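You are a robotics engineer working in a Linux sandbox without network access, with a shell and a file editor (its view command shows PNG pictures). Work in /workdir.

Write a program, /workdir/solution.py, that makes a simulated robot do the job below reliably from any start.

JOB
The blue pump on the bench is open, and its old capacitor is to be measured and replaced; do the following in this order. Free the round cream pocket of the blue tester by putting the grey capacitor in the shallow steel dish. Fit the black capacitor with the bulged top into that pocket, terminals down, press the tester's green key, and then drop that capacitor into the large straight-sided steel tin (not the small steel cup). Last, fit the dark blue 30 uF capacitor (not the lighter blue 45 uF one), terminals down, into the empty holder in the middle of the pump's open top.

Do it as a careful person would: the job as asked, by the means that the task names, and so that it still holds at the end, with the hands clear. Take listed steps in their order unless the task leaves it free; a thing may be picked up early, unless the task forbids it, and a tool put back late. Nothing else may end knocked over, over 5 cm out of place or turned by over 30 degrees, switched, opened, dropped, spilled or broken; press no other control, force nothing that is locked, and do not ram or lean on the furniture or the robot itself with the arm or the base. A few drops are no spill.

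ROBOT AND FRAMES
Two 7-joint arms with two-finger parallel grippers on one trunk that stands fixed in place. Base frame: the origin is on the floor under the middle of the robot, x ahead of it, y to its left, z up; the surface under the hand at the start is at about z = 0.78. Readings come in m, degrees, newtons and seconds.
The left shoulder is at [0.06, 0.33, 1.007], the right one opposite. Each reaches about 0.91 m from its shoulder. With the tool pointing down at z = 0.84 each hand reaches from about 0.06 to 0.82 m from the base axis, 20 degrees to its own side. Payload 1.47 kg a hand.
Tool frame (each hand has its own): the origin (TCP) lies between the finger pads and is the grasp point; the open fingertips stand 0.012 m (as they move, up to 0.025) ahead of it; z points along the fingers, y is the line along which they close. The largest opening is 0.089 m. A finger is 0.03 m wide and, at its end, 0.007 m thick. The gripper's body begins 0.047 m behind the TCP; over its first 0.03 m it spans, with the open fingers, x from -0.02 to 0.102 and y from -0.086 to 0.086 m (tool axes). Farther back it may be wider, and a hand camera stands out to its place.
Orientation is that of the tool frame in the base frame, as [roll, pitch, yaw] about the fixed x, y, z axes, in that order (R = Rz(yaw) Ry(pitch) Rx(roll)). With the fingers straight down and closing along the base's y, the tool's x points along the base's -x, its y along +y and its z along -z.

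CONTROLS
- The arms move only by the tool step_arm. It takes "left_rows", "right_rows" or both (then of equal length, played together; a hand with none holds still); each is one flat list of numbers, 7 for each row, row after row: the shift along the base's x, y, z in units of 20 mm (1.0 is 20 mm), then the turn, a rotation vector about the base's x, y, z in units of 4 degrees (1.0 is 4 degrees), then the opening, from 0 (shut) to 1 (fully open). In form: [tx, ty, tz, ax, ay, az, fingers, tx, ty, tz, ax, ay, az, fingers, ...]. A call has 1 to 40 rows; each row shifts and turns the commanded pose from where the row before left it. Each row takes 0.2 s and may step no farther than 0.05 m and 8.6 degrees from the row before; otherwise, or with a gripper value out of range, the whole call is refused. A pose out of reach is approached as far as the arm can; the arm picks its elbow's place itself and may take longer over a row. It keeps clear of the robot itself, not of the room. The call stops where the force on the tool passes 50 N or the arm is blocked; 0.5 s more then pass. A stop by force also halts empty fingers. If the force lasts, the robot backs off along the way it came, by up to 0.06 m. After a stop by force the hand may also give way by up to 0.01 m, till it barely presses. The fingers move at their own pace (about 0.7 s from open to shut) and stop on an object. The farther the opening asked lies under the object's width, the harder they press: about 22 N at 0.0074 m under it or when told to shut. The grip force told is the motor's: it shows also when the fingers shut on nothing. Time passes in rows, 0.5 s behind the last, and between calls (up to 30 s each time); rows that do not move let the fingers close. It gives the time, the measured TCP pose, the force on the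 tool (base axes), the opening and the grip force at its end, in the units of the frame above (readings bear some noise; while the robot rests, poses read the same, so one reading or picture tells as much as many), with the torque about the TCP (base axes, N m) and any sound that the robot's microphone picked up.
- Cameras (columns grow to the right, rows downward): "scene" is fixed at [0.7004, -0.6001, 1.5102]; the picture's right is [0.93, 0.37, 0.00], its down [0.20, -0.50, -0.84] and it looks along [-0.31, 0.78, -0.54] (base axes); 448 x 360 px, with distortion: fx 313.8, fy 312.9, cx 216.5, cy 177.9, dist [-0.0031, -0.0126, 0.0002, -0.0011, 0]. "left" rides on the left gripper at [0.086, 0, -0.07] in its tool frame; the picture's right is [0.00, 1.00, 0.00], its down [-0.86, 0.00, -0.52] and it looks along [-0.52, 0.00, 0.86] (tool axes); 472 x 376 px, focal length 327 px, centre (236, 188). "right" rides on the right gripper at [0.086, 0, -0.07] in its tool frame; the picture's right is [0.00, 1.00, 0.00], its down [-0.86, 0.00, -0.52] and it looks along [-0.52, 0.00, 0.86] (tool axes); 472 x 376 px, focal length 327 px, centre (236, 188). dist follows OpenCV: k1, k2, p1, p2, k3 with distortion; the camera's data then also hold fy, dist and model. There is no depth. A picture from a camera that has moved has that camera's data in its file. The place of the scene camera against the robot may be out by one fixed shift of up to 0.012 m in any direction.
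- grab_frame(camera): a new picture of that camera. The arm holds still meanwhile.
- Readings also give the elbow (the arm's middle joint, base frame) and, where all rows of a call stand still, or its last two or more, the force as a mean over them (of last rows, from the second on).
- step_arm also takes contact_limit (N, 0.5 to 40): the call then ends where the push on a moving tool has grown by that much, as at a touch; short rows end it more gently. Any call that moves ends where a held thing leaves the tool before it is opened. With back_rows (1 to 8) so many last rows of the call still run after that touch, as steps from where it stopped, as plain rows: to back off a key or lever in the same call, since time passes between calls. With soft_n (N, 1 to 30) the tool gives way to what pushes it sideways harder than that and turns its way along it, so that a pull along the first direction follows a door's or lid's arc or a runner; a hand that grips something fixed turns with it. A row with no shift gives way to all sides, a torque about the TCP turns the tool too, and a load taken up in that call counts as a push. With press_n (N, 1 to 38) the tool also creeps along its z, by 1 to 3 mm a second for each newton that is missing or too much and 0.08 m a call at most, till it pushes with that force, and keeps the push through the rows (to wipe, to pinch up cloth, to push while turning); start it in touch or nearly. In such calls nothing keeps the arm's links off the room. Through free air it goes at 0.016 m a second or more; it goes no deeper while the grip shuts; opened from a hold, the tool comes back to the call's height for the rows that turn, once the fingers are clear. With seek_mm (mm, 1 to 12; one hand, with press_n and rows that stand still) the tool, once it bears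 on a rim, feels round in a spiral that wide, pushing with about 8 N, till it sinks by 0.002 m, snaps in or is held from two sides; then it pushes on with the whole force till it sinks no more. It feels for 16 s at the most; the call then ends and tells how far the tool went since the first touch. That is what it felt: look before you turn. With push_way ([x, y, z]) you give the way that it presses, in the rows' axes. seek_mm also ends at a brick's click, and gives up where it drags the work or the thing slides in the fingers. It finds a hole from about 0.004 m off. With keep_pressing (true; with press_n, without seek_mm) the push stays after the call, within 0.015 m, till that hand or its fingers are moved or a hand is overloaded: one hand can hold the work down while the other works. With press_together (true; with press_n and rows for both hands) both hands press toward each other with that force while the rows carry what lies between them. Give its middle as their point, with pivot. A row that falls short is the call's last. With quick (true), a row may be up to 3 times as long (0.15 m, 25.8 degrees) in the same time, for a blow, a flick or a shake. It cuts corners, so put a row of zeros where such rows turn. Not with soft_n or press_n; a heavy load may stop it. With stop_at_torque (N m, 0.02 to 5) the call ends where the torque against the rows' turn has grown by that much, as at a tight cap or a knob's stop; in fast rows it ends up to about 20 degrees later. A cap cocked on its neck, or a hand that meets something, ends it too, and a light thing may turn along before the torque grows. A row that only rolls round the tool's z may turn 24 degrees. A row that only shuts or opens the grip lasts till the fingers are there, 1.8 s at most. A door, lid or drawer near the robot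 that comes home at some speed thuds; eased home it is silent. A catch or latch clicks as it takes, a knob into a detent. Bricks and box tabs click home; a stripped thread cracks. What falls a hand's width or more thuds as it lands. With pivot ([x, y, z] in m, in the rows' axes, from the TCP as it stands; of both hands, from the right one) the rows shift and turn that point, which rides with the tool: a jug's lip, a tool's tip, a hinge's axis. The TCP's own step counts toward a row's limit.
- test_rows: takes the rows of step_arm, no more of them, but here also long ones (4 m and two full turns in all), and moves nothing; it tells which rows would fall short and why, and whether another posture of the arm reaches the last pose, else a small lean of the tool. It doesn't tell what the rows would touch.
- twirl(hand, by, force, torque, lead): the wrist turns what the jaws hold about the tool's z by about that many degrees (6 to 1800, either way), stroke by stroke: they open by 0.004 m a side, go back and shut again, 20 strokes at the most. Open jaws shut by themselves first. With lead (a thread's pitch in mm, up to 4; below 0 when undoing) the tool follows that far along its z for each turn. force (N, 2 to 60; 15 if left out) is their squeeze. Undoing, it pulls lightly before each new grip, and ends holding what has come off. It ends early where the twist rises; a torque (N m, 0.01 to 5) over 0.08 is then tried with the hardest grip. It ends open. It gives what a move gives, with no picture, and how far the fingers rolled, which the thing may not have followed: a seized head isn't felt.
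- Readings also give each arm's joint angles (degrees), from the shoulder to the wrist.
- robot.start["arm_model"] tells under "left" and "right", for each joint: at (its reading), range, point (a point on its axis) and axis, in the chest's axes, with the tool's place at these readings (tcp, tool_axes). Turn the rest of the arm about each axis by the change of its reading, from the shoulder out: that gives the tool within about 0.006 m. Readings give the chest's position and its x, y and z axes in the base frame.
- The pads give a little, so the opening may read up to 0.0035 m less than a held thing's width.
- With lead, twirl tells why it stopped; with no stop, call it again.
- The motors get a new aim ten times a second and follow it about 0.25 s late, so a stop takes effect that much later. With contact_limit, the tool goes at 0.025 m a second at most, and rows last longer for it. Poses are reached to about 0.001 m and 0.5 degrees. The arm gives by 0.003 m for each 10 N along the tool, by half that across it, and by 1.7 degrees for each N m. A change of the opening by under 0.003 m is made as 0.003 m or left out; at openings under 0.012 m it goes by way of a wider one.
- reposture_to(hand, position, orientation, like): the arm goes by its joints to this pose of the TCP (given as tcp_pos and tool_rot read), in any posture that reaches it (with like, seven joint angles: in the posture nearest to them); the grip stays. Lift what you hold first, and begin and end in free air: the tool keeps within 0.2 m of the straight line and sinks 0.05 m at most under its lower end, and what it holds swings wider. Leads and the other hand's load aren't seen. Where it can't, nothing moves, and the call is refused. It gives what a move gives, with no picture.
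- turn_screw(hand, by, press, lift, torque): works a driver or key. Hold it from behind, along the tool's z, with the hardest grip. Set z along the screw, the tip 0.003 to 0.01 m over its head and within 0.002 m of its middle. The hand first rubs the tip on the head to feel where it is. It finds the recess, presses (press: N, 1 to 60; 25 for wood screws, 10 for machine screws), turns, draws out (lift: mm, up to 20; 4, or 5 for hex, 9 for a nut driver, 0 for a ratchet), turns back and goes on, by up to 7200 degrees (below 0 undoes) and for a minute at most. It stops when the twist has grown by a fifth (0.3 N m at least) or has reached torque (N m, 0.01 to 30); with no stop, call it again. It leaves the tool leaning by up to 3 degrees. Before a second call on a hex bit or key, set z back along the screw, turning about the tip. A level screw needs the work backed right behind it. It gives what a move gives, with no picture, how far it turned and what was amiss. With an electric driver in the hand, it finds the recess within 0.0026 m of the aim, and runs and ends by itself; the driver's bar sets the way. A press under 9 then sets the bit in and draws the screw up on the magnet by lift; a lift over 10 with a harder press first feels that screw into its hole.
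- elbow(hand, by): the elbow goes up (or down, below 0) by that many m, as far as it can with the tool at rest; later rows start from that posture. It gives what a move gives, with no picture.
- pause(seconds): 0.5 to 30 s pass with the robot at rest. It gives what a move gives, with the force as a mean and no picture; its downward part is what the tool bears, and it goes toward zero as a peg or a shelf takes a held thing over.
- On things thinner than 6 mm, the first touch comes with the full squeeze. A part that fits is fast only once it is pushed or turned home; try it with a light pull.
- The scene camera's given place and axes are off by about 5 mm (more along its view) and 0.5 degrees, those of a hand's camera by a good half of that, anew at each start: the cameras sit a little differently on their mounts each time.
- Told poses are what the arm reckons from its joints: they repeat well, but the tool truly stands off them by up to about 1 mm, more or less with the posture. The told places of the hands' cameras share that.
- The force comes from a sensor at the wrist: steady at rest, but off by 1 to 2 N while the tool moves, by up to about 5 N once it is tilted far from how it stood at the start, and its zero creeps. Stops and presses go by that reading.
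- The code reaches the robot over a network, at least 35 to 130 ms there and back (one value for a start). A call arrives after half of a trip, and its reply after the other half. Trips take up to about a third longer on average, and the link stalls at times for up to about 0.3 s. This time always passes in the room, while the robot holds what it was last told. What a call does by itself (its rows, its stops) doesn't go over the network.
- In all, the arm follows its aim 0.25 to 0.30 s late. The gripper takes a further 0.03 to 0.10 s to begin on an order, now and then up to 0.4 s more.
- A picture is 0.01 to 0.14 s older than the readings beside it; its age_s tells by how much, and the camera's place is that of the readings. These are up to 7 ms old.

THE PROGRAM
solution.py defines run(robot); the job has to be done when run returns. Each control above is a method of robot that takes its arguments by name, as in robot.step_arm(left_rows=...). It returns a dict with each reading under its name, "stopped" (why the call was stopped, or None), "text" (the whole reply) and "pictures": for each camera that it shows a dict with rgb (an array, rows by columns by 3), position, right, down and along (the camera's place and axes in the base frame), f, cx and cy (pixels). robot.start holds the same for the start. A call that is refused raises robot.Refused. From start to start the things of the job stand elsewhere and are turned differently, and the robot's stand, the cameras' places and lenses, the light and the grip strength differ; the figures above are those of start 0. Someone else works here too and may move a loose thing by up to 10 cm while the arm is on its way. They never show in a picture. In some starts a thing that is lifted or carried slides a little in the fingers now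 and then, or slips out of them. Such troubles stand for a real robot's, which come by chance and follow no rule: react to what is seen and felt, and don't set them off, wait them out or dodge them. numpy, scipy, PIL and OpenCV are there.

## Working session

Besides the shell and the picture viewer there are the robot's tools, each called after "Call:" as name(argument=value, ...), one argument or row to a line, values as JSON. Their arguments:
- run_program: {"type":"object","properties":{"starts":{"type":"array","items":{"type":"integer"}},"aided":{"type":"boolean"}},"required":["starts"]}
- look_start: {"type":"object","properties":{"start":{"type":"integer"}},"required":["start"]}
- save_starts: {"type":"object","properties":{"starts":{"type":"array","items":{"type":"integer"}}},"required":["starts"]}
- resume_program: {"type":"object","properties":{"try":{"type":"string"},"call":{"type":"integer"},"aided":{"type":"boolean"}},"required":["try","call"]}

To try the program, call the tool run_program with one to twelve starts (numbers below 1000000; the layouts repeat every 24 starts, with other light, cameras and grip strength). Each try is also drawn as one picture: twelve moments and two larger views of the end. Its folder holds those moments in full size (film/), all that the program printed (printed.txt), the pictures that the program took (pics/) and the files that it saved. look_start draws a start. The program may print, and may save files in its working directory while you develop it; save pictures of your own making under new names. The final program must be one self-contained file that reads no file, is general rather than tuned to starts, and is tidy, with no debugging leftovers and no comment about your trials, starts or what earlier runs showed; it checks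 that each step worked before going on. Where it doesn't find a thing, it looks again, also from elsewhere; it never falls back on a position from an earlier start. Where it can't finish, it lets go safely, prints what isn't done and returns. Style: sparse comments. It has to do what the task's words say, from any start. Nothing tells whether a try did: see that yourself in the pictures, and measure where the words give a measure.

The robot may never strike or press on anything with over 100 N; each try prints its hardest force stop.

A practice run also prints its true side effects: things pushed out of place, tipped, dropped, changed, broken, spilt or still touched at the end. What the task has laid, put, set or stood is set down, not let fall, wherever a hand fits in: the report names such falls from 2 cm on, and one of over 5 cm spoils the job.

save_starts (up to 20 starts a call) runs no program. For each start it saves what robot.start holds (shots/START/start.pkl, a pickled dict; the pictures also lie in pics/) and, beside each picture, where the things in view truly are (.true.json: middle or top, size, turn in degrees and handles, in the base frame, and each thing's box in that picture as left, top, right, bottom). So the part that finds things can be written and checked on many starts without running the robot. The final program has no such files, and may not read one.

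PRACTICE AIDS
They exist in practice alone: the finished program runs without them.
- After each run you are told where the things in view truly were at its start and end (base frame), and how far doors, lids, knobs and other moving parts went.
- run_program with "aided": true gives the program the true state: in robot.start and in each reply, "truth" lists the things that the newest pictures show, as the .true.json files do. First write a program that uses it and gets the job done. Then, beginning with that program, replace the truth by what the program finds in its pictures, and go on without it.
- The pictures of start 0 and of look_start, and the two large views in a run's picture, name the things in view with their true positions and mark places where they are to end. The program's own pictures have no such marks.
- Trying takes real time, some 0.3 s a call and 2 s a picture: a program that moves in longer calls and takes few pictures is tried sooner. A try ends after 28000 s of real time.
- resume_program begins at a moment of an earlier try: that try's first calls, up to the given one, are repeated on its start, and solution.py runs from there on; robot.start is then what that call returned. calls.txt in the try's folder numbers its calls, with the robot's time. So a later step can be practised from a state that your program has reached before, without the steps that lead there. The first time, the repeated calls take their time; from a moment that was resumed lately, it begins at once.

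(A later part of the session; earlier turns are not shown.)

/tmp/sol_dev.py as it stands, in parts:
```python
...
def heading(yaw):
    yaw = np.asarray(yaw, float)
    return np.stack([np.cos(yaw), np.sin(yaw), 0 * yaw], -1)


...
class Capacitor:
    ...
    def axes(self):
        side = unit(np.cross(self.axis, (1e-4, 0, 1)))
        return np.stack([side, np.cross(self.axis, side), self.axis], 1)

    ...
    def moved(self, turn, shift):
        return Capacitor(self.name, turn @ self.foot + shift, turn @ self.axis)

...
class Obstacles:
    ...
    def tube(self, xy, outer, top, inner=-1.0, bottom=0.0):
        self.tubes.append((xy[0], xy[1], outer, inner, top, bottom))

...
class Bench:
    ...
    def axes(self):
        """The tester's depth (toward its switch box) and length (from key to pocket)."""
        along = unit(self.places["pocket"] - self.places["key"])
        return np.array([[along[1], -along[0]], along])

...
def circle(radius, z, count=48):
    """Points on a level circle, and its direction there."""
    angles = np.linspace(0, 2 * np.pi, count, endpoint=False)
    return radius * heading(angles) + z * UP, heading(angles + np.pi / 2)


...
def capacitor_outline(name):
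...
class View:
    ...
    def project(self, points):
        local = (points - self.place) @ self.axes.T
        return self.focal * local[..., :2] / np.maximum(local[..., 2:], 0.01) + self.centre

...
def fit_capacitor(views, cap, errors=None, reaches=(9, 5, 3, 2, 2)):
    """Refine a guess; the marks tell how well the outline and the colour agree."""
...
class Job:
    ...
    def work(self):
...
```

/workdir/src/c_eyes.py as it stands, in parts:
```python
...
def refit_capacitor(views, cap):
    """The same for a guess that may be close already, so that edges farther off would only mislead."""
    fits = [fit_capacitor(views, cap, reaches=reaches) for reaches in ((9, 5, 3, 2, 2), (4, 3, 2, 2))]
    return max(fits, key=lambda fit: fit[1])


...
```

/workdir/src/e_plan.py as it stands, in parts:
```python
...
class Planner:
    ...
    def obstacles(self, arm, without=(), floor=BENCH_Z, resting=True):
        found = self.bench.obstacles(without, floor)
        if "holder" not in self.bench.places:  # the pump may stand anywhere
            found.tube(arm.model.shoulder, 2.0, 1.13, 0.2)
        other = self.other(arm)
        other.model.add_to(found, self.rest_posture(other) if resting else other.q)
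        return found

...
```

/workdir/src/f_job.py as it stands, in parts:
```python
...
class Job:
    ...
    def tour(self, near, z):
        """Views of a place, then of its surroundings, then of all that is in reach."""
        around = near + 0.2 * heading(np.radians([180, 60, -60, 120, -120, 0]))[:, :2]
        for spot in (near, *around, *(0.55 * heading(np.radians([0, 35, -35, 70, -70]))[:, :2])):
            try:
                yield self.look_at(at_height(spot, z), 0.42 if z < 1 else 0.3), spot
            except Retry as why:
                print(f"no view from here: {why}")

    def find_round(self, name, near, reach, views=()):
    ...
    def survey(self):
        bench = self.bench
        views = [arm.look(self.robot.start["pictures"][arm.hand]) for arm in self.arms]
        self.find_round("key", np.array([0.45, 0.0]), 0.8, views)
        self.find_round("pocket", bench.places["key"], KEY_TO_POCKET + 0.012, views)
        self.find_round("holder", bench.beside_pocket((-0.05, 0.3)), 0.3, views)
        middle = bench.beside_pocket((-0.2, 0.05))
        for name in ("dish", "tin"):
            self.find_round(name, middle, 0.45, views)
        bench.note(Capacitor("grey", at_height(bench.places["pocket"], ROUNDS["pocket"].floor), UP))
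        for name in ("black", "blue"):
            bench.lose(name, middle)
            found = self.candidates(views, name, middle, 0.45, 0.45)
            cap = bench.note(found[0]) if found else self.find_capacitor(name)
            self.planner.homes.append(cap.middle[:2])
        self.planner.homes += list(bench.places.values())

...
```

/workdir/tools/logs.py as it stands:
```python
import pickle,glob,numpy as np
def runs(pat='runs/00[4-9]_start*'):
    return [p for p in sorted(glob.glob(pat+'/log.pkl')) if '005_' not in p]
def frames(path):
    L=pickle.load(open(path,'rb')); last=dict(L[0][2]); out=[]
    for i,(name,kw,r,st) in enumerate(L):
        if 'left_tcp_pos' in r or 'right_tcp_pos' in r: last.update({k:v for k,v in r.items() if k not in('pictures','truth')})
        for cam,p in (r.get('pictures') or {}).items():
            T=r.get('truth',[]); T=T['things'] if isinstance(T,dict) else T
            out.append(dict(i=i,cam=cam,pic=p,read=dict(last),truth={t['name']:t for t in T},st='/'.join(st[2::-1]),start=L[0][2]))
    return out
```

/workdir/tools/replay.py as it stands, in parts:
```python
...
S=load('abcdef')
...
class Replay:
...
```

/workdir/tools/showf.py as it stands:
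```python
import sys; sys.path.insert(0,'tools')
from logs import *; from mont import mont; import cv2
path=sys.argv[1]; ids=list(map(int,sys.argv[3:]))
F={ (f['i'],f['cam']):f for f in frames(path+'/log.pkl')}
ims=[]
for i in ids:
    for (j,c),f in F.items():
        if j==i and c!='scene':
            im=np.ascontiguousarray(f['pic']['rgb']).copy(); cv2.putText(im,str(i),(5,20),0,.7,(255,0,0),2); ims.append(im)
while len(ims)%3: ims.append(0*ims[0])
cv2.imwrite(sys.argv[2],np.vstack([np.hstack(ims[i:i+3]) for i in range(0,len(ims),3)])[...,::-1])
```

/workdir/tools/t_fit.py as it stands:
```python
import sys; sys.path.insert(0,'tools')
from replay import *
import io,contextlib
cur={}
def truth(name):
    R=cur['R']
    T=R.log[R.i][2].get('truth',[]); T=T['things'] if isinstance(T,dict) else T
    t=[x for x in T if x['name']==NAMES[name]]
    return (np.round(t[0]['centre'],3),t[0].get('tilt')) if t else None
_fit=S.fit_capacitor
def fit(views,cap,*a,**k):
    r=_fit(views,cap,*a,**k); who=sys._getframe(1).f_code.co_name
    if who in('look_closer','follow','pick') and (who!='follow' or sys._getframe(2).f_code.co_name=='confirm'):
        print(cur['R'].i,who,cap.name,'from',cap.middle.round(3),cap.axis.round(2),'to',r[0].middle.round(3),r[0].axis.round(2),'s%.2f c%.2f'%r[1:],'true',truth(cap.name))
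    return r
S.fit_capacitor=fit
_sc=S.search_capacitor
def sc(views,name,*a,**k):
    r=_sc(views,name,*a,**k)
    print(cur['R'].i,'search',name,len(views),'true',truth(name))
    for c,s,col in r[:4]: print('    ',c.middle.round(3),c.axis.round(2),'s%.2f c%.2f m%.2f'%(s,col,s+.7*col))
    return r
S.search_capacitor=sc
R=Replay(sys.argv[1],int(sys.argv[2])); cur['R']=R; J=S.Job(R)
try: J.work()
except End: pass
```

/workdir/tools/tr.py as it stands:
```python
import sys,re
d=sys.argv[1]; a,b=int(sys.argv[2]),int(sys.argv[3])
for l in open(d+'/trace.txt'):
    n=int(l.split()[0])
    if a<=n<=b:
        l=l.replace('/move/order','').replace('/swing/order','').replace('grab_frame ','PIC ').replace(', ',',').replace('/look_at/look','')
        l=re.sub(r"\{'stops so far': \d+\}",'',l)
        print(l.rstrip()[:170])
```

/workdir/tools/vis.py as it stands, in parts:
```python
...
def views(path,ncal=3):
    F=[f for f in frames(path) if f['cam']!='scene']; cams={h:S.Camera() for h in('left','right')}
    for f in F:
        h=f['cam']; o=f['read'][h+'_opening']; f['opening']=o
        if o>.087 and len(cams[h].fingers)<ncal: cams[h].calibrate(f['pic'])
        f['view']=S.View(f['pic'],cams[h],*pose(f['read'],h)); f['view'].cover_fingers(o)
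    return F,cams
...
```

Call:
run_program(
  starts=[41,42,43,44,45,46,47,48,49,50,51,52],
)

```text
start 41: the program ran to its end; ended at 180 s after 116 calls; force stops 0; side effects: none; picture: runs/020_start41/film.png
truly, at the start (base frame, m): grey used capacitor middle [0.7, 0.015, 0.843], turned -90.0 degrees; nut dish middle [0.562, -0.18, 0.801], turned 29.0 degrees; bulged capacitor middle [0.513, 0.076, 0.825], turned -104.0 degrees; pocket of the capacitor tester top [0.7, 0.015, 0.801], turned -90.0 degrees; green test key middle [0.7, -0.08, 0.836], slid to -0.0 (shut 0.0, open 0.004); scrap tin middle [0.356, 0.328, 0.825], turned -63.0 degrees; new dark blue thirty microfarad capacitor middle [0.376, 0.095, 0.822], turned 158.0 degrees; blue pump capacitor holder top [0.6, 0.34, 1.049], turned -90.0 degrees; blue submersible pump middle [0.598, 0.301, 0.947], turned -90.0 degrees; blue pump cord middle [0.646, 0.191, 0.923]
truly, at the end (base frame, m): grey used capacitor middle [0.562, -0.18, 0.836], turned -136.0 degrees; nut dish middle [0.562, -0.18, 0.801], turned 29.0 degrees; bulged capacitor middle [0.358, 0.328, 0.829], turned -33.0 degrees; pocket of the capacitor tester top [0.7, 0.015, 0.801], turned -90.0 degrees; green test key middle [0.7, -0.08, 0.836], slid to -0.0 (shut 0.0, open 0.004); scrap tin middle [0.356, 0.328, 0.825], turned -63.0 degrees; new dark blue thirty microfarad capacitor middle [0.602, 0.341, 1.091], turned -171.0 degrees
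truly, parts that move: green test key slides from 0 (shut) to 4 (open) mm: -0 at the start, -0 to 3.7 on the way, -0 at the end; blue pump impeller turns from 0 (shut) to 360 (open) degrees: 0 at the start, 0 to 0 on the way, 0 at the end; right bench drawer slides from 0 (shut) to 330 (open) mm: 0 at the start, 0 to 0 on the way, 0 at the end
The job is done.

start 42: the program ran to its end; ended at 189 s after 115 calls; force stops 0; side effects: none; picture: runs/020_start42/film.png
truly, at the start (base frame, m): grey used capacitor middle [0.65, -0.035, 0.843], turned -90.0 degrees; nut dish middle [0.499, -0.249, 0.801], turned 69.0 degrees; bulged capacitor middle [0.508, -0.029, 0.825], turned 103.0 degrees; pocket of the capacitor tester top [0.65, -0.035, 0.801], turned -90.0 degrees; green test key middle [0.65, -0.13, 0.836], slid to -0.0 (shut 0.0, open 0.004); scrap tin middle [0.348, 0.181, 0.825], turned -37.0 degrees; new dark blue thirty microfarad capacitor middle [0.421, 0.025, 0.822], turned 107.0 degrees; blue submersible pump middle [0.548, 0.251, 0.947], turned -90.0 degrees; blue pump cord middle [0.598, 0.139, 0.921]
truly, at the end (base frame, m): grey used capacitor middle [0.5, -0.25, 0.836], turned -143.0 degrees; nut dish middle [0.499, -0.249, 0.801], turned 69.0 degrees; bulged capacitor middle [0.37, 0.191, 0.832], turned -164.0 degrees; pocket of the capacitor tester top [0.65, -0.035, 0.801], turned -90.0 degrees; green test key middle [0.65, -0.13, 0.836], slid to -0.0 (shut 0.0, open 0.004); scrap tin middle [0.349, 0.182, 0.825], turned -37.0 degrees; new dark blue thirty microfarad capacitor middle [0.55, 0.29, 1.091], turned 147.0 degrees
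truly, parts that move: green test key slides from 0 (shut) to 4 (open) mm: -0 at the start, -0 to 4 on the way, -0 at the end; orange breaker lever turns from -32 (shut) to 32 (open) degrees: -32 at the start, -32 to -32 on the way, -32 at the end; blue pump impeller turns from 0 (shut) to 360 (open) degrees: 0 at the start, 0 to 0 on the way, 0 at the end
The job is done.

start 43: the program ran to its end; ended at 170 s after 115 calls; force stops 0; side effects: none; picture: runs/020_start43/film.png
truly, at the start (base frame, m): grey used capacitor middle [0.7, -0.135, 0.843], turned -90.0 degrees; nut dish middle [0.505, -0.353, 0.801], turned -68.0 degrees; bulged capacitor middle [0.537, -0.168, 0.825], turned -125.0 degrees; pocket of the capacitor tester top [0.7, -0.135, 0.801], turned -90.0 degrees; green test key middle [0.7, -0.23, 0.836], slid to -0.0 (shut 0.0, open 0.004); scrap tin middle [0.335, 0.099, 0.825], turned 2.0 degrees; new dark blue thirty microfarad capacitor middle [0.395, -0.072, 0.822], turned 97.0 degrees; blue pump capacitor holder top [0.6, 0.19, 1.049], turned -90.0 degrees; blue submersible pump middle [0.598, 0.151, 0.947], turned -90.0 degrees
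truly, at the end (base frame, m): grey used capacitor middle [0.505, -0.353, 0.836], turned -107.0 degrees; nut dish middle [0.505, -0.353, 0.801], turned -68.0 degrees; bulged capacitor middle [0.335, 0.099, 0.829], turned -78.0 degrees; pocket of the capacitor tester top [0.7, -0.135, 0.801], turned -90.0 degrees; green test key middle [0.7, -0.23, 0.836], slid to -0.0 (shut 0.0, open 0.004); scrap tin middle [0.335, 0.099, 0.825], turned 2.0 degrees; new dark blue thirty microfarad capacitor middle [0.6, 0.191, 1.091], turned 128.0 degrees; blue pump capacitor holder top [0.6, 0.19, 1.049], turned -90.0 degrees
truly, parts that move: green test key slides from 0 (shut) to 4 (open) mm: -0 at the start, -0 to 3.8 on the way, -0 at the end; orange breaker lever turns from -32 (shut) to 32 (open) degrees: -32 at the start, -32 to -32 on the way, -32 at the end; blue pump impeller turns from 0 (shut) to 360 (open) degrees: 0 at the start, 0 to 0 on the way, 0 at the end; right bench drawer slides from 0 (shut) to 330 (open) mm: 0 at the start, 0 to 0 on the way, 0 at the end
The job is done.

start 44: the program ran to its end; ended at 163 s after 109 calls; force stops 0; side effects: none; picture: runs/020_start44/film.png
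truly, at the start (base frame, m): grey used capacitor middle [0.7, -0.285, 0.843], turned -90.0 degrees; nut dish middle [0.497, -0.44, 0.801], turned 58.0 degrees; bulged capacitor middle [0.578, -0.288, 0.825], turned -31.0 degrees; pocket of the capacitor tester top [0.7, -0.285, 0.801], turned -90.0 degrees; green test key middle [0.7, -0.38, 0.836], slid to -0.0 (shut 0.0, open 0.004); scrap tin middle [0.312, -0.039, 0.825], turned -144.0 degrees; new dark blue thirty microfarad capacitor middle [0.456, -0.076, 0.822], turned -101.0 degrees; blue submersible pump middle [0.598, 0.001, 0.947], turned -90.0 degrees; blue pump cord middle [0.646, -0.109, 0.923]
truly, at the end (base frame, m): grey used capacitor middle [0.497, -0.441, 0.836], turned -104.0 degrees; nut dish middle [0.497, -0.44, 0.801], turned 58.0 degrees; bulged capacitor middle [0.323, -0.017, 0.832], turned 18.0 degrees; pocket of the capacitor tester top [0.7, -0.285, 0.801], turned -90.0 degrees; green test key middle [0.7, -0.38, 0.836], slid to -0.0 (shut 0.0, open 0.004); scrap tin middle [0.313, -0.037, 0.825], turned -144.0 degrees; new dark blue thirty microfarad capacitor middle [0.599, 0.039, 1.091], turned -97.0 degrees
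truly, parts that move: green test key slides from 0 (shut) to 4 (open) mm: -0 at the start, -0 to 4 on the way, -0 at the end
The job is done.

start 45: the program ran to its end; ended at 64 s after 42 calls; force stops 0; side effects: none; picture: runs/020_start45/film.png
truly, at the start (base frame, m): grey used capacitor middle [0.718, -0.555, 0.843], turned -135.0 degrees; nut dish middle [0.342, -0.474, 0.801], turned 1.0 degrees; bulged capacitor middle [0.484, -0.376, 0.825], turned -63.0 degrees; pocket of the capacitor tester top [0.718, -0.555, 0.801], turned -135.0 degrees; green test key middle [0.651, -0.622, 0.836], slid to -0.0 (shut 0.0, open 0.004); scrap tin middle [0.651, -0.113, 0.825], turned -58.0 degrees; new dark blue thirty microfarad capacitor middle [0.531, -0.291, 0.822], turned -80.0 degrees
truly, at the end (base frame, m): grey used capacitor middle [0.718, -0.555, 0.843], turned -135.0 degrees; nut dish middle [0.342, -0.474, 0.801], turned 1.0 degrees; bulged capacitor middle [0.484, -0.376, 0.825], turned -63.0 degrees; green test key middle [0.651, -0.622, 0.836], slid to -0.0 (shut 0.0, open 0.004); scrap tin middle [0.651, -0.113, 0.825], turned -58.0 degrees; new dark blue thirty microfarad capacitor middle [0.531, -0.291, 0.822], turned -80.0 degrees
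truly, parts that move: green test key slides from 0 (shut) to 4 (open) mm: -0 at the start, -0 to -0 on the way, -0 at the end
Giving up: the key cannot be found.
Not done: find the things on the bench; put the grey capacitor in the dish; fit the black capacitor into the tester; press the green key; drop the black capacitor into the tin; fit the dark blue capacitor into the pump.

start 46: the program ran to its end; ended at 167 s after 115 calls; force stops 0; side effects: none; picture: runs/020_start46/film.png
truly, at the start (base frame, m): grey used capacitor middle [0.8, 0.215, 0.843], turned -90.0 degrees; nut dish middle [0.634, -0.029, 0.801], turned -27.0 degrees; bulged capacitor middle [0.645, 0.136, 0.825], turned 173.0 degrees; pocket of the capacitor tester top [0.8, 0.215, 0.801], turned -90.0 degrees; green test key middle [0.8, 0.12, 0.836], slid to -0.0 (shut 0.0, open 0.004); scrap tin middle [0.497, 0.484, 0.825], turned -105.0 degrees; new dark blue thirty microfarad capacitor middle [0.604, 0.282, 0.822], turned -59.0 degrees; blue pump capacitor holder top [0.7, 0.54, 1.049], turned -90.0 degrees
truly, at the end (base frame, m): grey used capacitor middle [0.635, -0.029, 0.836], turned -107.0 degrees; nut dish middle [0.634, -0.029, 0.801], turned -27.0 degrees; bulged capacitor middle [0.498, 0.489, 0.829], turned -149.0 degrees; pocket of the capacitor tester top [0.8, 0.215, 0.801], turned -90.0 degrees; green test key middle [0.8, 0.12, 0.836], slid to -0.0 (shut 0.0, open 0.004); scrap tin middle [0.497, 0.484, 0.825], turned -105.0 degrees; new dark blue thirty microfarad capacitor middle [0.701, 0.54, 1.091], turned -56.0 degrees
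truly, parts that move: green test key slides from 0 (shut) to 4 (open) mm: -0 at the start, -0 to 3.6 on the way, -0 at the end; orange breaker lever turns from -32 (shut) to 32 (open) degrees: -32 at the start, -32 to -32 on the way, -32 at the end; blue pump impeller turns from 0 (shut) to 360 (open) degrees: 0 at the start, 0 to 0 on the way, 0 at the end
The job is done.

start 47: the program ran to its end; ended at 212 s after 124 calls; force stops 0; side effects: none; picture: runs/020_start47/film.png
truly, at the start (base frame, m): grey used capacitor middle [0.7, -0.085, 0.843], turned -90.0 degrees; nut dish middle [0.493, -0.266, 0.801], turned -159.0 degrees; bulged capacitor middle [0.422, -0.037, 0.825], turned -120.0 degrees; pocket of the capacitor tester top [0.7, -0.085, 0.801], turned -90.0 degrees; green test key middle [0.7, -0.18, 0.836], slid to -0.0 (shut 0.0, open 0.004); scrap tin middle [0.351, 0.163, 0.825], turned 161.0 degrees; new dark blue thirty microfarad capacitor middle [0.508, 0.031, 0.822], turned -24.0 degrees
truly, at the end (base frame, m): grey used capacitor middle [0.494, -0.266, 0.836], turned -144.0 degrees; nut dish middle [0.493, -0.266, 0.801], turned -159.0 degrees; bulged capacitor middle [0.36, 0.158, 0.829], turned -100.0 degrees; pocket of the capacitor tester top [0.7, -0.085, 0.801], turned -90.0 degrees; green test key middle [0.7, -0.18, 0.836], slid to -0.0 (shut 0.0, open 0.004); scrap tin middle [0.351, 0.163, 0.825], turned 161.0 degrees; new dark blue thirty microfarad capacitor middle [0.6, 0.239, 1.091], turned -22.0 degrees
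truly, parts that move: green test key slides from 0 (shut) to 4 (open) mm: -0 at the start, -0 to 4 on the way, -0 at the end; blue pump impeller turns from 0 (shut) to 360 (open) degrees: 0 at the start, 0 to 0 on the way, 0 at the end; orange breaker lever turns from -32 (shut) to 32 (open) degrees: -32 at the start, -32 to -32 on the way, -32 at the end
the grey capacitor is not where it was
110 reposture_to REFUSED it found no way there; nothing moved
The job is done.

start 48: the program ran to its end; ended at 325 s after 169 calls; force stops 0; side effects: none; picture: runs/020_start48/film.png
truly, at the start (base frame, m): grey used capacitor middle [0.65, 0.065, 0.843], turned -90.0 degrees; nut dish middle [0.393, -0.124, 0.801], turned -157.0 degrees; bulged capacitor middle [0.477, 0.111, 0.825], turned -15.0 degrees; pocket of the capacitor tester top [0.65, 0.065, 0.801], turned -90.0 degrees; green test key middle [0.65, -0.03, 0.836], slid to -0.0 (shut 0.0, open 0.004); scrap tin middle [0.257, 0.345, 0.825], turned 114.0 degrees; new dark blue thirty microfarad capacitor middle [0.464, 0.181, 0.822], turned 154.0 degrees; blue pump capacitor holder top [0.55, 0.39, 1.049], turned -90.0 degrees; blue submersible pump middle [0.548, 0.351, 0.947], turned -90.0 degrees; blue pump cord middle [0.596, 0.241, 0.923]
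truly, at the end (base frame, m): grey used capacitor middle [0.393, -0.124, 0.836], turned -141.0 degrees; nut dish middle [0.393, -0.124, 0.801], turned -157.0 degrees; bulged capacitor middle [0.256, 0.345, 0.829], turned 146.0 degrees; pocket of the capacitor tester top [0.65, 0.065, 0.801], turned -90.0 degrees; green test key middle [0.65, -0.03, 0.836], slid to -0.0 (shut 0.0, open 0.004); scrap tin middle [0.257, 0.345, 0.825], turned 114.0 degrees; new dark blue thirty microfarad capacitor middle [0.55, 0.39, 1.091], turned 53.0 degrees
truly, parts that move: green test key slides from 0 (shut) to 4 (open) mm: -0 at the start, -0 to 3.5 on the way, -0 at the end; orange breaker lever turns from -32 (shut) to 32 (open) degrees: -32 at the start, -32 to -32 on the way, -32 at the end; blue pump impeller turns from 0 (shut) to 360 (open) degrees: 0 at the start, 0 to 0 on the way, 0 at the end; right bench drawer slides from 0 (shut) to 330 (open) mm: 0 at the start, 0 to 0 on the way, 0 at the end
the black capacitor has slid too far in the fingers
the black capacitor slipped out of the fingers
the black capacitor slipped out of the fingers
The job is done.

start 49: the program ran to its end; ended at 190 s after 114 calls; force stops 0; side effects: none; picture: runs/020_start49/film.png
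truly, at the start (base frame, m): grey used capacitor middle [0.65, -0.135, 0.843], turned -90.0 degrees; nut dish middle [0.323, -0.287, 0.801], turned 3.0 degrees; bulged capacitor middle [0.475, -0.119, 0.825], turned 122.0 degrees; pocket of the capacitor tester top [0.65, -0.135, 0.801], turned -90.0 degrees; green test key middle [0.65, -0.23, 0.836], slid to -0.0 (shut 0.0, open 0.004); scrap tin middle [0.293, 0.092, 0.825], turned 159.0 degrees; new dark blue thirty microfarad capacitor middle [0.424, -0.029, 0.822], turned -119.0 degrees; blue submersible pump middle [0.548, 0.151, 0.947], turned -90.0 degrees; blue pump cord middle [0.596, 0.041, 0.923]
truly, at the end (base frame, m): grey used capacitor middle [0.324, -0.287, 0.836], turned -172.0 degrees; nut dish middle [0.323, -0.287, 0.801], turned 3.0 degrees; bulged capacitor middle [0.288, 0.09, 0.829], turned -130.0 degrees; pocket of the capacitor tester top [0.65, -0.135, 0.801], turned -90.0 degrees; green test key middle [0.65, -0.23, 0.836], slid to -0.0 (shut 0.0, open 0.004); scrap tin middle [0.293, 0.092, 0.825], turned 159.0 degrees; new dark blue thirty microfarad capacitor middle [0.55, 0.19, 1.091], turned -75.0 degrees
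truly, parts that move: green test key slides from 0 (shut) to 4 (open) mm: -0 at the start, -0 to 4 on the way, -0 at the end; orange breaker lever turns from -32 (shut) to 32 (open) degrees: -32 at the start, -32 to -32 on the way, -32 at the end; blue pump impeller turns from 0 (shut) to 360 (open) degrees: 0 at the start, 0 to 0 on the way, 0 at the end
The job is done.

start 50: the program ran to its end; ended at 172 s after 113 calls; force stops 0; side effects: none; picture: runs/020_start50/film.png
truly, at the start (base frame, m): grey used capacitor middle [0.8, 0.215, 0.843], turned -90.0 degrees; nut dish middle [0.501, 0.011, 0.801], turned -99.0 degrees; bulged capacitor middle [0.501, 0.179, 0.825], turned 90.0 degrees; pocket of the capacitor tester top [0.8, 0.215, 0.801], turned -90.0 degrees; green test key middle [0.8, 0.12, 0.836], slid to -0.0 (shut 0.0, open 0.004); scrap tin middle [0.437, 0.508, 0.825], turned -55.0 degrees; new dark blue thirty microfarad capacitor middle [0.571, 0.372, 0.822], turned 90.0 degrees
truly, at the end (base frame, m): grey used capacitor middle [0.501, 0.011, 0.836], turned -111.0 degrees; nut dish middle [0.501, 0.011, 0.801], turned -99.0 degrees; bulged capacitor middle [0.446, 0.503, 0.829], turned 133.0 degrees; pocket of the capacitor tester top [0.8, 0.215, 0.801], turned -90.0 degrees; green test key middle [0.8, 0.12, 0.836], slid to -0.0 (shut 0.0, open 0.004); scrap tin middle [0.437, 0.508, 0.825], turned -55.0 degrees; new dark blue thirty microfarad capacitor middle [0.701, 0.54, 1.091], turned 93.0 degrees
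truly, parts that move: green test key slides from 0 (shut) to 4 (open) mm: -0 at the start, -0 to 3.6 on the way, -0 at the end; blue pump impeller turns from 0 (shut) to 360 (open) degrees: 0 at the start, 0 to 0 on the way, 0 at the end; right bench drawer slides from 0 (shut) to 330 (open) mm: 0 at the start, 0 to 0 on the way, 0 at the end
The job is done.

start 51: the program ran to its end; ended at 173 s after 113 calls; force stops 0; side effects: none; picture: runs/020_start51/film.png
truly, at the start (base frame, m): grey used capacitor middle [0.7, 0.215, 0.843], turned -90.0 degrees; nut dish middle [0.565, 0.045, 0.801], turned -99.0 degrees; bulged capacitor middle [0.564, 0.222, 0.825], turned -35.0 degrees; pocket of the capacitor tester top [0.7, 0.215, 0.801], turned -90.0 degrees; green test key middle [0.7, 0.12, 0.836], slid to -0.0 (shut 0.0, open 0.004); scrap tin middle [0.322, 0.533, 0.825], turned -108.0 degrees; new dark blue thirty microfarad capacitor middle [0.417, 0.389, 0.822], turned -77.0 degrees
truly, at the end (base frame, m): grey used capacitor middle [0.565, 0.046, 0.836], turned -105.0 degrees; nut dish middle [0.565, 0.045, 0.801], turned -99.0 degrees; bulged capacitor middle [0.344, 0.526, 0.832], turned -8.0 degrees; pocket of the capacitor tester top [0.7, 0.215, 0.801], turned -90.0 degrees; green test key middle [0.7, 0.12, 0.836], slid to -0.0 (shut 0.0, open 0.004); scrap tin middle [0.323, 0.532, 0.825], turned -108.0 degrees; new dark blue thirty microfarad capacitor middle [0.6, 0.541, 1.091], turned -41.0 degrees
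truly, parts that move: green test key slides from 0 (shut) to 4 (open) mm: -0 at the start, -0 to 3.5 on the way, -0 at the end; orange breaker lever turns from -32 (shut) to 32 (open) degrees: -32 at the start, -32 to -32 on the way, -32 at the end
The job is done.

start 52: the program ran to its end; ended at 185 s after 115 calls; force stops 0; side effects: none; picture: runs/020_start52/film.png
truly, at the start (base frame, m): grey used capacitor middle [0.85, -0.035, 0.843], turned -90.0 degrees; nut dish middle [0.524, -0.199, 0.801], turned 116.0 degrees; bulged capacitor middle [0.633, -0.024, 0.825], turned 35.0 degrees; pocket of the capacitor tester top [0.85, -0.035, 0.801], turned -90.0 degrees; green test key middle [0.85, -0.13, 0.836], slid to -0.0 (shut 0.0, open 0.004); scrap tin middle [0.464, 0.341, 0.825], turned 167.0 degrees; new dark blue thirty microfarad capacitor middle [0.524, 0.125, 0.822], turned 65.0 degrees
truly, at the end (base frame, m): grey used capacitor middle [0.523, -0.201, 0.836], turned -88.0 degrees; nut dish middle [0.524, -0.199, 0.801], turned 116.0 degrees; bulged capacitor middle [0.47, 0.364, 0.832], turned 67.0 degrees; pocket of the capacitor tester top [0.85, -0.035, 0.801], turned -90.0 degrees; green test key middle [0.85, -0.13, 0.836], slid to -0.0 (shut 0.0, open 0.004); scrap tin middle [0.464, 0.343, 0.825], turned 167.0 degrees; new dark blue thirty microfarad capacitor middle [0.75, 0.29, 1.091], turned 93.0 degrees
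truly, parts that move: green test key slides from 0 (shut) to 4 (open) mm: -0 at the start, -0 to 3.5 on the way, -0 at the end; orange breaker lever turns from -32 (shut) to 32 (open) degrees: -32 at the start, -32 to -32 on the way, -32 at the end; blue pump impeller turns from 0 (shut) to 360 (open) degrees: 0 at the start, 0 to 0 on the way, 0 at the end; right bench drawer slides from 0 (shut) to 330 (open) mm: 0 at the start, 0 to 0 on the way, 0 at the end
The job is done.
```

```bash
cd /workdir && python tools/tr.py runs/020_start45 1 42 | grep -B1 PIC | grep -v '^--' | cut -c1-90 | head -30; python tools/showf.py runs/020_start45 v/a1.png 0 $(grep grab_frame runs/020_start45/trace.txt | sed 's/.*#//' | tr '\n' ' ') && python -c "
import cv2; im=cv2.imread('v/a1.png'); print(im.shape); cv2.imwrite('v/a1.png',cv2.resize(im,None,fx=.7,fy=.7,interpolation=cv2.INTER_AREA))"
```

```text
5 12.7 travel l [0.4217,0.0235,1.1577] [-179.9,-31.1,-40.4] F [0.3,0.0,0.0] o 0.0888 0.1
6 PIC tour left #6
8 16.6 travel l [0.2628,-0.0214,1.1591] [179.9,-20.1,-60.0] F [0.2,-0.3,0.1] o 0.0888 0.0
9 PIC tour left #9
11 22.1 travel l [0.5147,0.1838,1.158] [-179.8,-31.0,-17.9] F [0.2,-0.3,0.0] o 0.0888 0.1
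12 PIC tour left #12
14 26.6 travel l [0.5244,-0.146,1.1581] [-179.7,-31.0,-45.9] F [0.2,-0.4,0.2] o 0.0888 0.1
15 PIC tour left #15
19 34.0 travel r [0.3319,0.1419,1.158] [-179.9,-31.1,60.2] F [-0.7,0.0,-0.4] o 0.0888 0.0
20 PIC tour right #20
24 43.3 travel l [0.3302,-0.1411,1.1578] [-179.7,-30.6,-60.2] F [0.4,-0.4,0.0] o 0.0888 0.
25 PIC tour left #25
27 47.1 travel l [0.6182,0.0175,1.1584] [-179.8,-30.8,-29.0] F [0.3,-0.2,0.5] o 0.0888 0.1
28 PIC tour left #28
30 50.6 travel l [0.5197,0.0207,1.1578] [-179.9,-31.0,-33.8] F [0.3,-0.1,-0.4] o 0.0888 0.
31 PIC tour left #31
33 54.3 travel l [0.4756,0.3135,1.1588] [179.8,-20.1,-2.2] F [0.3,-0.1,-0.2] o 0.0888 0.0
34 PIC tour left #34
36 58.3 travel r [0.475,-0.3139,1.1586] [-179.9,-19.8,1.8] F [0.0,0.8,0.3] o 0.0888 0.2
37 PIC tour right #37
39 62.8 travel l [0.216,0.5562,1.2825] [180.0,-20.0,55.4] F [0.3,-0.1,0.1] o 0.0888 0.1
40 PIC tour left #40
41 64.0 travel r [0.2156,-0.5574,1.2827] [-179.8,-20.1,-55.8] F [-0.7,1.7,0.7] o 0.0888 0.
42 PIC tour right #42
(1880, 1416, 3)
```

View /workdir/v/a1.png

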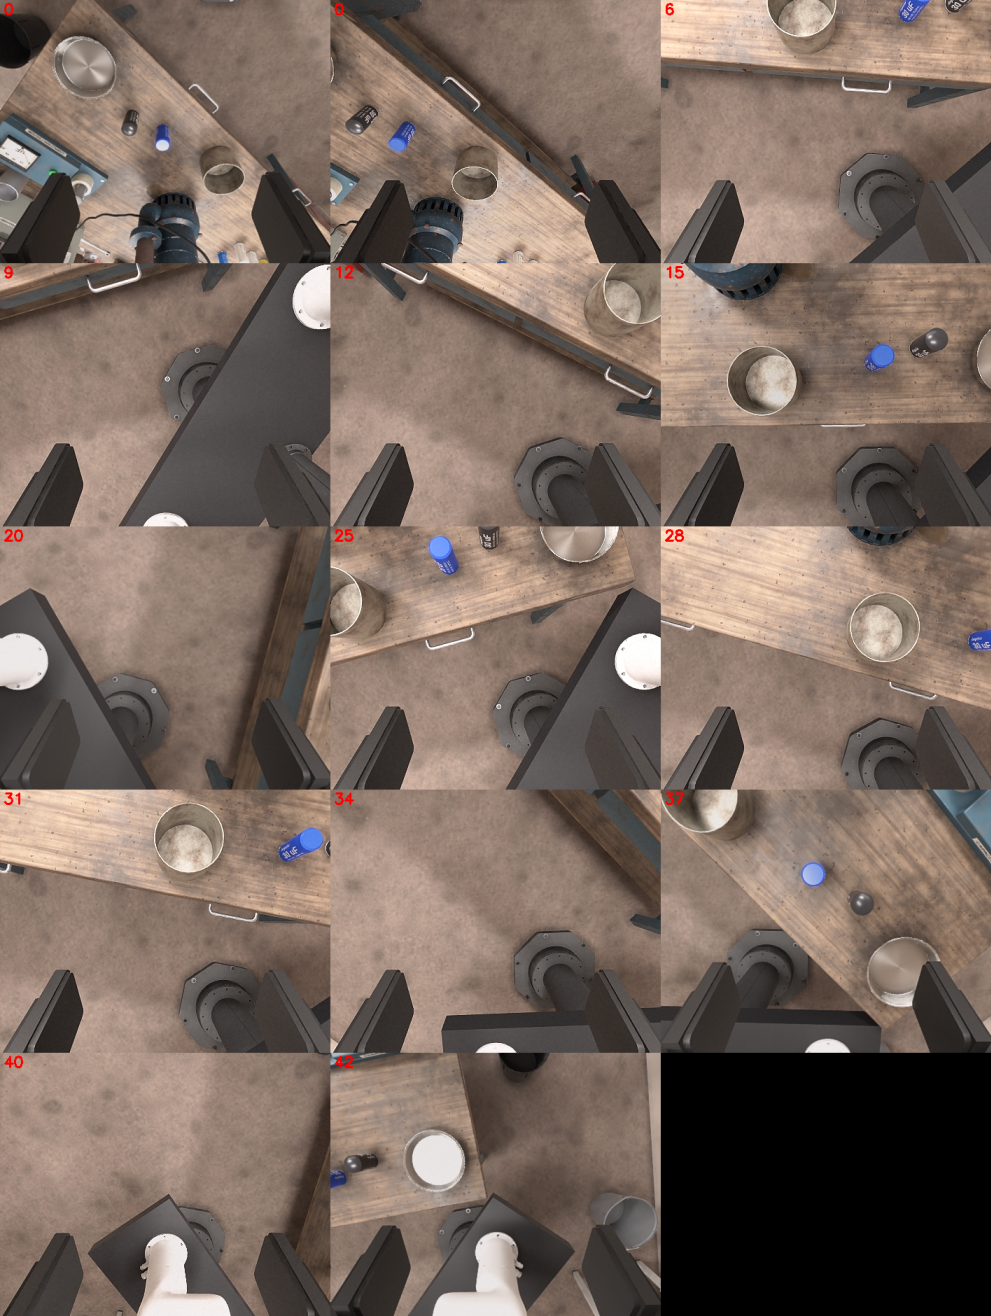

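```bash
cd /workdir && ls shots | sort -n | tr '\n' ' '; ls tools; python tools/t_fit.py runs/020_start47 22 2>&1 | grep -v '^     ' | cut -c1-200;  python tools/tr.py runs/020_start47 1 22 | cut -c1-100
```

```text
0 1 2 3 4 5 6 7 8 9 10 11 12 13 14 15 16 17 18 19 20 21 22 23 aided_eyes.py
bundle.py
cam.py
colours.py
dev.py
drop_dev.py
fall_plan.py
fingers.py
inject.py
kin.py
logger.py
logs.py
mont.py
plan_test.py
probe_self.py
replay.py
showf.py
slides.py
t12.py
t12b.py
t_acc.py
t_cal.py
t_cal2.py
t_col2.py
t_fall.py
t_find.py
t_fit.py
t_hand.py
t_prof.py
t_round.py
t_sched.py
t_search.py
tr.py
vis.py
0 search black 2 true None
0 search blue 2 true None
6 search black 1 true None
6 search blue 1 true None
8 search grey 1 true None
the grey capacitor is not where it was
10 search black 1 true None
10 search blue 1 true None
10 search grey 1 true None
12 search grey 1 true None
14 search grey 2 true None
16 search black 1 true None
16 search blue 1 true None
1 10.6 travel r [0.3628,-0.3915,1.2746] [171.5,-5.8,65.7] F [0.0,-0.2,-0.1] o 0.0888 0.1
2 12.8 travel r [0.2269,-0.5286,1.3003] [179.9,-19.9,-50.0] F [-0.2,0.5,-0.4] o 0.0888 0.0
3 14.9 travel l [0.4511,0.0247,1.2152] [-170.9,4.0,-115.1] F [0.2,-0.1,-0.1] o 0.0888 0.0
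4 16.9 travel l [0.5725,-0.0325,1.1344] [-162.4,-11.0,-57.0] F [-0.3,0.6,-0.9] o 0.0888 0.1
5 19.0 travel l [0.6617,-0.0847,1.0365] [179.9,-31.2,0.0] F [-0.2,0.4,-0.2] o 0.0888 0.0
6 PIC pick left #6
7 21.2 travel l [0.7014,-0.0858,0.951] [-180.0,-31.1,0.1] F [0.0,1.2,-0.4] o 0.0888 0.2
8 PIC transfer/pick/look left #8
9 24.6 travel l [0.6699,-0.0655,1.1158] [-179.8,-31.0,-32.9] F [-0.6,0.5,-0.1] o 0.0888 0.1
10 PIC tour left #10
11 35.5 travel l [0.6722,-0.0646,0.9887] [-179.9,-31.0,-32.9] F [-0.3,0.8,-0.4] o 0.0888 0.1
12 PIC look_closer left #12
13 39.0 travel l [0.6546,-0.0123,0.9941] [-180.0,-19.9,-30.0] F [-0.4,0.6,-0.4] o 0.0888 0.0
14 PIC look_closer left #14
15 46.5 travel l [0.6637,-0.0869,1.037] [179.9,-30.9,0.2] F [-0.2,0.2,-0.4] o 0.0888 0.0
16 PIC pick left #16
17 48.7 travel l [0.7,-0.0855,0.9515] [179.8,-30.9,0.1] F [0.1,0.6,-0.4] o 0.0888 0.0
18 PIC transfer/pick/look left #18
19 49.9 pick l [0.7,-0.0857,0.9307] [179.9,-30.9,0.2] F [-0.3,0.8,-0.4] o 0.066 0.0
20 53.8 pick l [0.7002,-0.0859,0.8694] [179.8,-30.9,0.1] F [-0.6,0.6,-0.2] o 0.066 0.0
21 PIC transfer/pick/look left #21
22 55.4 grip l [0.7002,-0.0859,0.8694] [179.9,-30.9,0.1] F [-0.7,0.6,-0.2] o 0.04 27.3
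```

```bash
cd /workdir && cat > tools/t47.py <<'EOF'
import sys; sys.path.insert(0,'tools')
from replay import *
import cv2
cur={}; ims=[]
_r=S.refit_capacitor
def r(views,cap):
    out=_r(views,cap); who=sys._getframe(1).f_code.co_name
    if who in('follow','pick') and cap.name=='grey':
        for re in ((9,5,3,2,2),(4,3,2,2),(2,2,2)):
            c,su,co=S.fit_capacitor(views,cap,reaches=re); print(cur['R'].i,re,cap.foot,c.foot,c.axis,'s%.2f c%.2f'%(su,co))
        v=views[0]; im=cv2.resize(np.ascontiguousarray(cur['R'].log[cur['R'].i][2]['pictures']['left']['rgb']),None,fx=3,fy=3,interpolation=cv2.INTER_CUBIC)
        c=out[0]; p,_=S.capacitor_outline('grey')(c.axes.T@(v.place-c.foot)); px=(v.project(p@c.axes.T+c.foot)+.5)*3
        for q in px: cv2.circle(im,tuple(int(a) for a in q),1,(255,0,0),-1)
        x,y=px.mean(0).astype(int); ims.append(cv2.copyMakeBorder(im,300,300,300,300,0)[y+100:y+500,x+100:x+500])
    return out
S.refit_capacitor=r
R=Replay(sys.argv[1],int(sys.argv[2])); cur['R']=R; J=S.Job(R)
try: J.work()
except End: pass
print(J.arms[0].camera.place)
cv2.imwrite('v/a1.png',np.hstack(ims[:4])[...,::-1])
EOF
python tools/t47.py runs/020_start47 18
```

```text
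6 (9, 5, 3, 2, 2) [ 0.6983 -0.0852  0.801 ] [ 0.7008 -0.0848  0.8025] [-0.0009 -0.0075  1.    ] s0.70 c0.92
6 (4, 3, 2, 2) [ 0.6983 -0.0852  0.801 ] [ 0.7008 -0.0848  0.8025] [-0.0011 -0.0073  1.    ] s0.70 c0.92
6 (2, 2, 2) [ 0.6983 -0.0852  0.801 ] [ 0.6983 -0.0844  0.801 ] [-0.0033 -0.0003  1.    ] s0.34 c0.93
8 (9, 5, 3, 2, 2) [ 0.7008 -0.0853  0.8025] [ 0.7018 -0.087   0.8021] [-0.0069  0.0103  0.9999] s0.39 c0.81
8 (4, 3, 2, 2) [ 0.7008 -0.0853  0.8025] [ 0.7019 -0.0869  0.8034] [-0.013   0.0294  0.9995] s0.39 c0.83
8 (2, 2, 2) [ 0.7008 -0.0853  0.8025] [ 0.7019 -0.0869  0.8032] [-0.012   0.0265  0.9996] s0.38 c0.83
the grey capacitor is not where it was
16 (9, 5, 3, 2, 2) [ 0.7008 -0.086   0.802 ] [ 0.701  -0.0849  0.803 ] [-0.0066 -0.0056  1.    ] s0.70 c0.93
16 (4, 3, 2, 2) [ 0.7008 -0.086   0.802 ] [ 0.701  -0.0849  0.803 ] [-0.0065 -0.0055  1.    ] s0.70 c0.93
16 (2, 2, 2) [ 0.7008 -0.086   0.802 ] [ 0.701  -0.0849  0.803 ] [-0.0066 -0.0057  1.    ] s0.70 c0.93
18 (9, 5, 3, 2, 2) [ 0.7006 -0.0853  0.803 ] [ 0.7023 -0.0847  0.8038] [0.0084 0.0003 1.    ] s0.39 c0.81
18 (4, 3, 2, 2) [ 0.7006 -0.0853  0.803 ] [ 0.702  -0.0861  0.802 ] [-0.0229 -0.002   0.9997] s0.63 c0.85
18 (2, 2, 2) [ 0.7006 -0.0853  0.803 ] [ 0.702  -0.0858  0.8019] [-0.0229 -0.0046  0.9997] s0.64 c0.86
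[ 0.0864  0.0002 -0.0705]
```

View /workdir/v/a1.png

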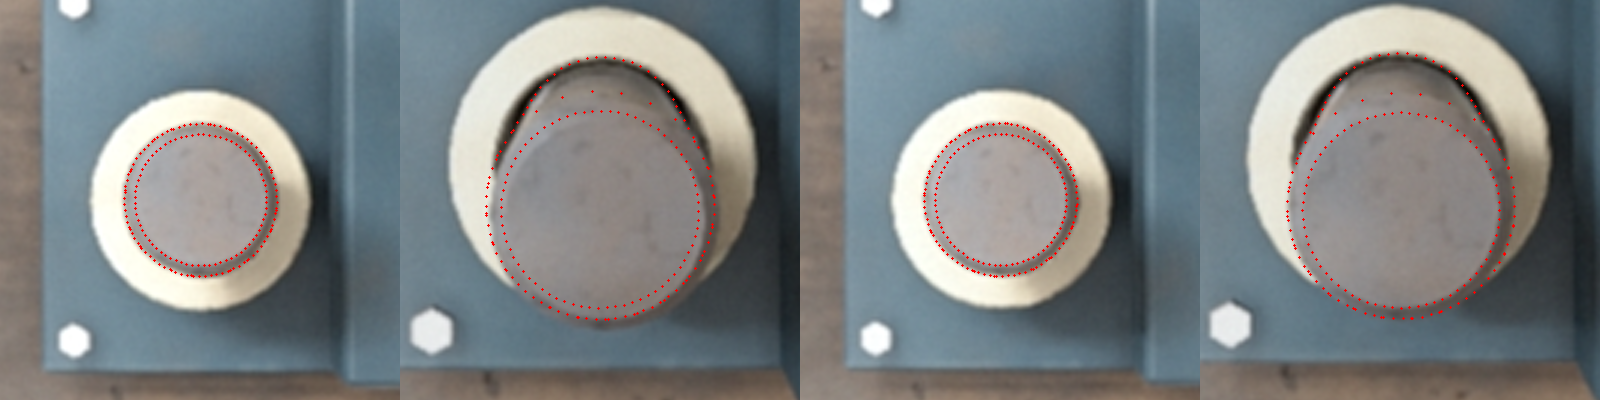

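```bash
cd /workdir && python - <<'EOF'
def sub(f,a,b):
    s=open(f).read(); assert s.count(a)==1,(f,a,s.count(a)); open(f,'w').write(s.replace(a,b))
sub('src/c_eyes.py','''    """The same for a guess that may be close already, so that edges farther off would only mislead."""
    fits = [fit_capacitor(views, cap, reaches=reaches) for reaches in ((9, 5, 3, 2, 2), (4, 3, 2, 2))]
    return max(fits, key=lambda fit: fit[1])
''','''    """The same from several guesses round a close one, since neighbouring edges can trap a fit."""
    guesses = [cap] + [cap.moved(np.eye(3), shift) for shift in 0.002 * heading(np.arange(4) * np.pi / 2)]
    fits = [fit_capacitor(views, guess, reaches=(4, 3, 2, 2)) for guess in guesses]
    return max(fit_capacitor(views, cap), *fits, key=lambda fit: fit[1])
''')
sub('src/f_job.py','''        for spot in (near, *around, *(0.55 * heading(np.radians([0, 35, -35, 70, -70]))[:, :2])):
''','''        far = 0.85 * heading(np.radians([0, 22, -22, 44, -44]))[:, :2]
        close = 0.52 * heading(np.radians([0, 35, -35, 70, -70]))[:, :2]
        for spot in (near, *around, *far, *close):
''')
sub('src/e_plan.py','''        if "holder" not in self.bench.places:  # the pump may stand anywhere
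''','''        if "pocket" not in self.bench.places:  # so may whatever is at the back of the bench
            found.tube((0, 0), 2.0, 2.0, 0.8)
        if "holder" not in self.bench.places:  # the pump may stand anywhere
''')
s=open('src/e_plan.py').read()
a='''        if "pocket" not in self.bench.places:  # so may whatever is at the back of the bench
            found.tube((0, 0), 2.0, 2.0, 0.8)
'''
b='''        if "holder" not in self.bench.places:  # the pump may stand anywhere
            found.tube(arm.model.shoulder, 2.0, 1.13, 0.2)
'''
s=s.replace(a+b,b+a.replace("so may whatever is at the back of the bench","and so may the tall things at the back"))
open('src/e_plan.py','w').write(s)
sub('src/f_job.py','''self.find_round("key", np.array([0.45, 0.0]), 0.8, views)''','''self.find_round("key", np.array([0.65, 0.0]), 0.9, views)''')
EOF
python tools/t47.py runs/020_start47 8 | tail -2; cat tools/t_search.py | head -40
```

```text
8 (2, 2, 2) [ 0.7008 -0.0853  0.8025] [ 0.7019 -0.0868  0.8033] [-0.0126  0.0258  0.9996] s0.38 c0.83
[ 0.0864  0.0002 -0.0705]
import sys; sys.path.insert(0,'tools')
from vis import *
def show(V,P,tag):
    out=[]; t=time.time(); C=np.array([.35,0.])
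    for n in ('key','pocket','holder','dish','tin','black','blue'):
        if n in S.CIRCLES: pk=S.search_round(V,n,C,.85,4)
        else:
            se=S.Search(V,C,.85); pk=se.peaks(se.match([(S.flat_shape(.02),.78+.078)],n),4)
        good=[p for p in pk if np.linalg.norm(p[1]-P[n])<.012]; bad=[p for p in pk if np.linalg.norm(p[1]-P[n])>=.012]
        g=good[0][0] if good else 0
        out.append(f"{n[:3]} {g:.2f}/{bad[0][0]:.2f}"+('!' if g<bad[0][0] else ' '))
    print(tag,' '.join(out),round(time.time()-t,1),flush=True)
if sys.argv[1]=='start':
    for s in range(24): show(start_views(s),truth(s),f'{s:2d}')
else:
    for p in runs():
        F,_=views(p); s=int(p.split('start')[1].split('/')[0]); show([f['view'] for f in F[:4]],truth(s),f'{s:2d}')
```

Call:
save_starts(
  starts=[1000,1001,1002,1003,1004,1005,1006,1007,1008,1009,1010,1011,1012,1013,1014,1015,1016,1017,1018,1019],
)

```text
shots/1000: start.pkl, pics/000_scene.true.json, pics/000_right.true.json, pics/000_left.true.json
shots/1001: start.pkl, pics/000_scene.true.json, pics/000_right.true.json, pics/000_left.true.json
shots/1002: start.pkl, pics/000_scene.true.json, pics/000_right.true.json, pics/000_left.true.json
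shots/1003: start.pkl, pics/000_scene.true.json, pics/000_right.true.json, pics/000_left.true.json
shots/1004: start.pkl, pics/000_scene.true.json, pics/000_right.true.json, pics/000_left.true.json
shots/1005: start.pkl, pics/000_scene.true.json, pics/000_right.true.json, pics/000_left.true.json
shots/1006: start.pkl, pics/000_scene.true.json, pics/000_right.true.json, pics/000_left.true.json
shots/1007: start.pkl, pics/000_scene.true.json, pics/000_right.true.json, pics/000_left.true.json
shots/1008: start.pkl, pics/000_scene.true.json, pics/000_right.true.json, pics/000_left.true.json
shots/1009: start.pkl, pics/000_scene.true.json, pics/000_right.true.json, pics/000_left.true.json
shots/1010: start.pkl, pics/000_scene.true.json, pics/000_right.true.json, pics/000_left.true.json
shots/1011: start.pkl, pics/000_scene.true.json, pics/000_right.true.json, pics/000_left.true.json
shots/1012: start.pkl, pics/000_scene.true.json, pics/000_right.true.json, pics/000_left.true.json
shots/1013: start.pkl, pics/000_scene.true.json, pics/000_right.true.json, pics/000_left.true.json
shots/1014: start.pkl, pics/000_scene.true.json, pics/000_right.true.json, pics/000_left.true.json
shots/1015: start.pkl, pics/000_scene.true.json, pics/000_right.true.json, pics/000_left.true.json
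shots/1016: start.pkl, pics/000_scene.true.json, pics/000_right.true.json, pics/000_left.true.json
shots/1017: start.pkl, pics/000_scene.true.json, pics/000_right.true.json, pics/000_left.true.json
shots/1018: start.pkl, pics/000_scene.true.json, pics/000_right.true.json, pics/000_left.true.json
shots/1019: start.pkl, pics/000_scene.true.json, pics/000_right.true.json, pics/000_left.true.json
```

Call:
save_starts(
  starts=[1020,1021,1022,1023,1024,1025,1026,1027,1028,1029,1030,1031,1032,1033,1034,1035,1036,1037,1038,1039],
)

```text
shots/1020: start.pkl, pics/000_scene.true.json, pics/000_right.true.json, pics/000_left.true.json
shots/1021: start.pkl, pics/000_scene.true.json, pics/000_right.true.json, pics/000_left.true.json
shots/1022: start.pkl, pics/000_scene.true.json, pics/000_right.true.json, pics/000_left.true.json
shots/1023: start.pkl, pics/000_scene.true.json, pics/000_right.true.json, pics/000_left.true.json
shots/1024: start.pkl, pics/000_scene.true.json, pics/000_right.true.json, pics/000_left.true.json
shots/1025: start.pkl, pics/000_scene.true.json, pics/000_right.true.json, pics/000_left.true.json
shots/1026: start.pkl, pics/000_scene.true.json, pics/000_right.true.json, pics/000_left.true.json
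shots/1027: start.pkl, pics/000_scene.true.json, pics/000_right.true.json, pics/000_left.true.json
shots/1028: start.pkl, pics/000_scene.true.json, pics/000_right.true.json, pics/000_left.true.json
shots/1029: start.pkl, pics/000_scene.true.json, pics/000_right.true.json, pics/000_left.true.json
shots/1030: start.pkl, pics/000_scene.true.json, pics/000_right.true.json, pics/000_left.true.json
shots/1031: start.pkl, pics/000_scene.true.json, pics/000_right.true.json, pics/000_left.true.json
shots/1032: start.pkl, pics/000_scene.true.json, pics/000_right.true.json, pics/000_left.true.json
shots/1033: start.pkl, pics/000_scene.true.json, pics/000_right.true.json, pics/000_left.true.json
shots/1034: start.pkl, pics/000_scene.true.json, pics/000_right.true.json, pics/000_left.true.json
shots/1035: start.pkl, pics/000_scene.true.json, pics/000_right.true.json, pics/000_left.true.json
shots/1036: start.pkl, pics/000_scene.true.json, pics/000_right.true.json, pics/000_left.true.json
shots/1037: start.pkl, pics/000_scene.true.json, pics/000_right.true.json, pics/000_left.true.json
shots/1038: start.pkl, pics/000_scene.true.json, pics/000_right.true.json, pics/000_left.true.json
shots/1039: start.pkl, pics/000_scene.true.json, pics/000_right.true.json, pics/000_left.true.json
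```

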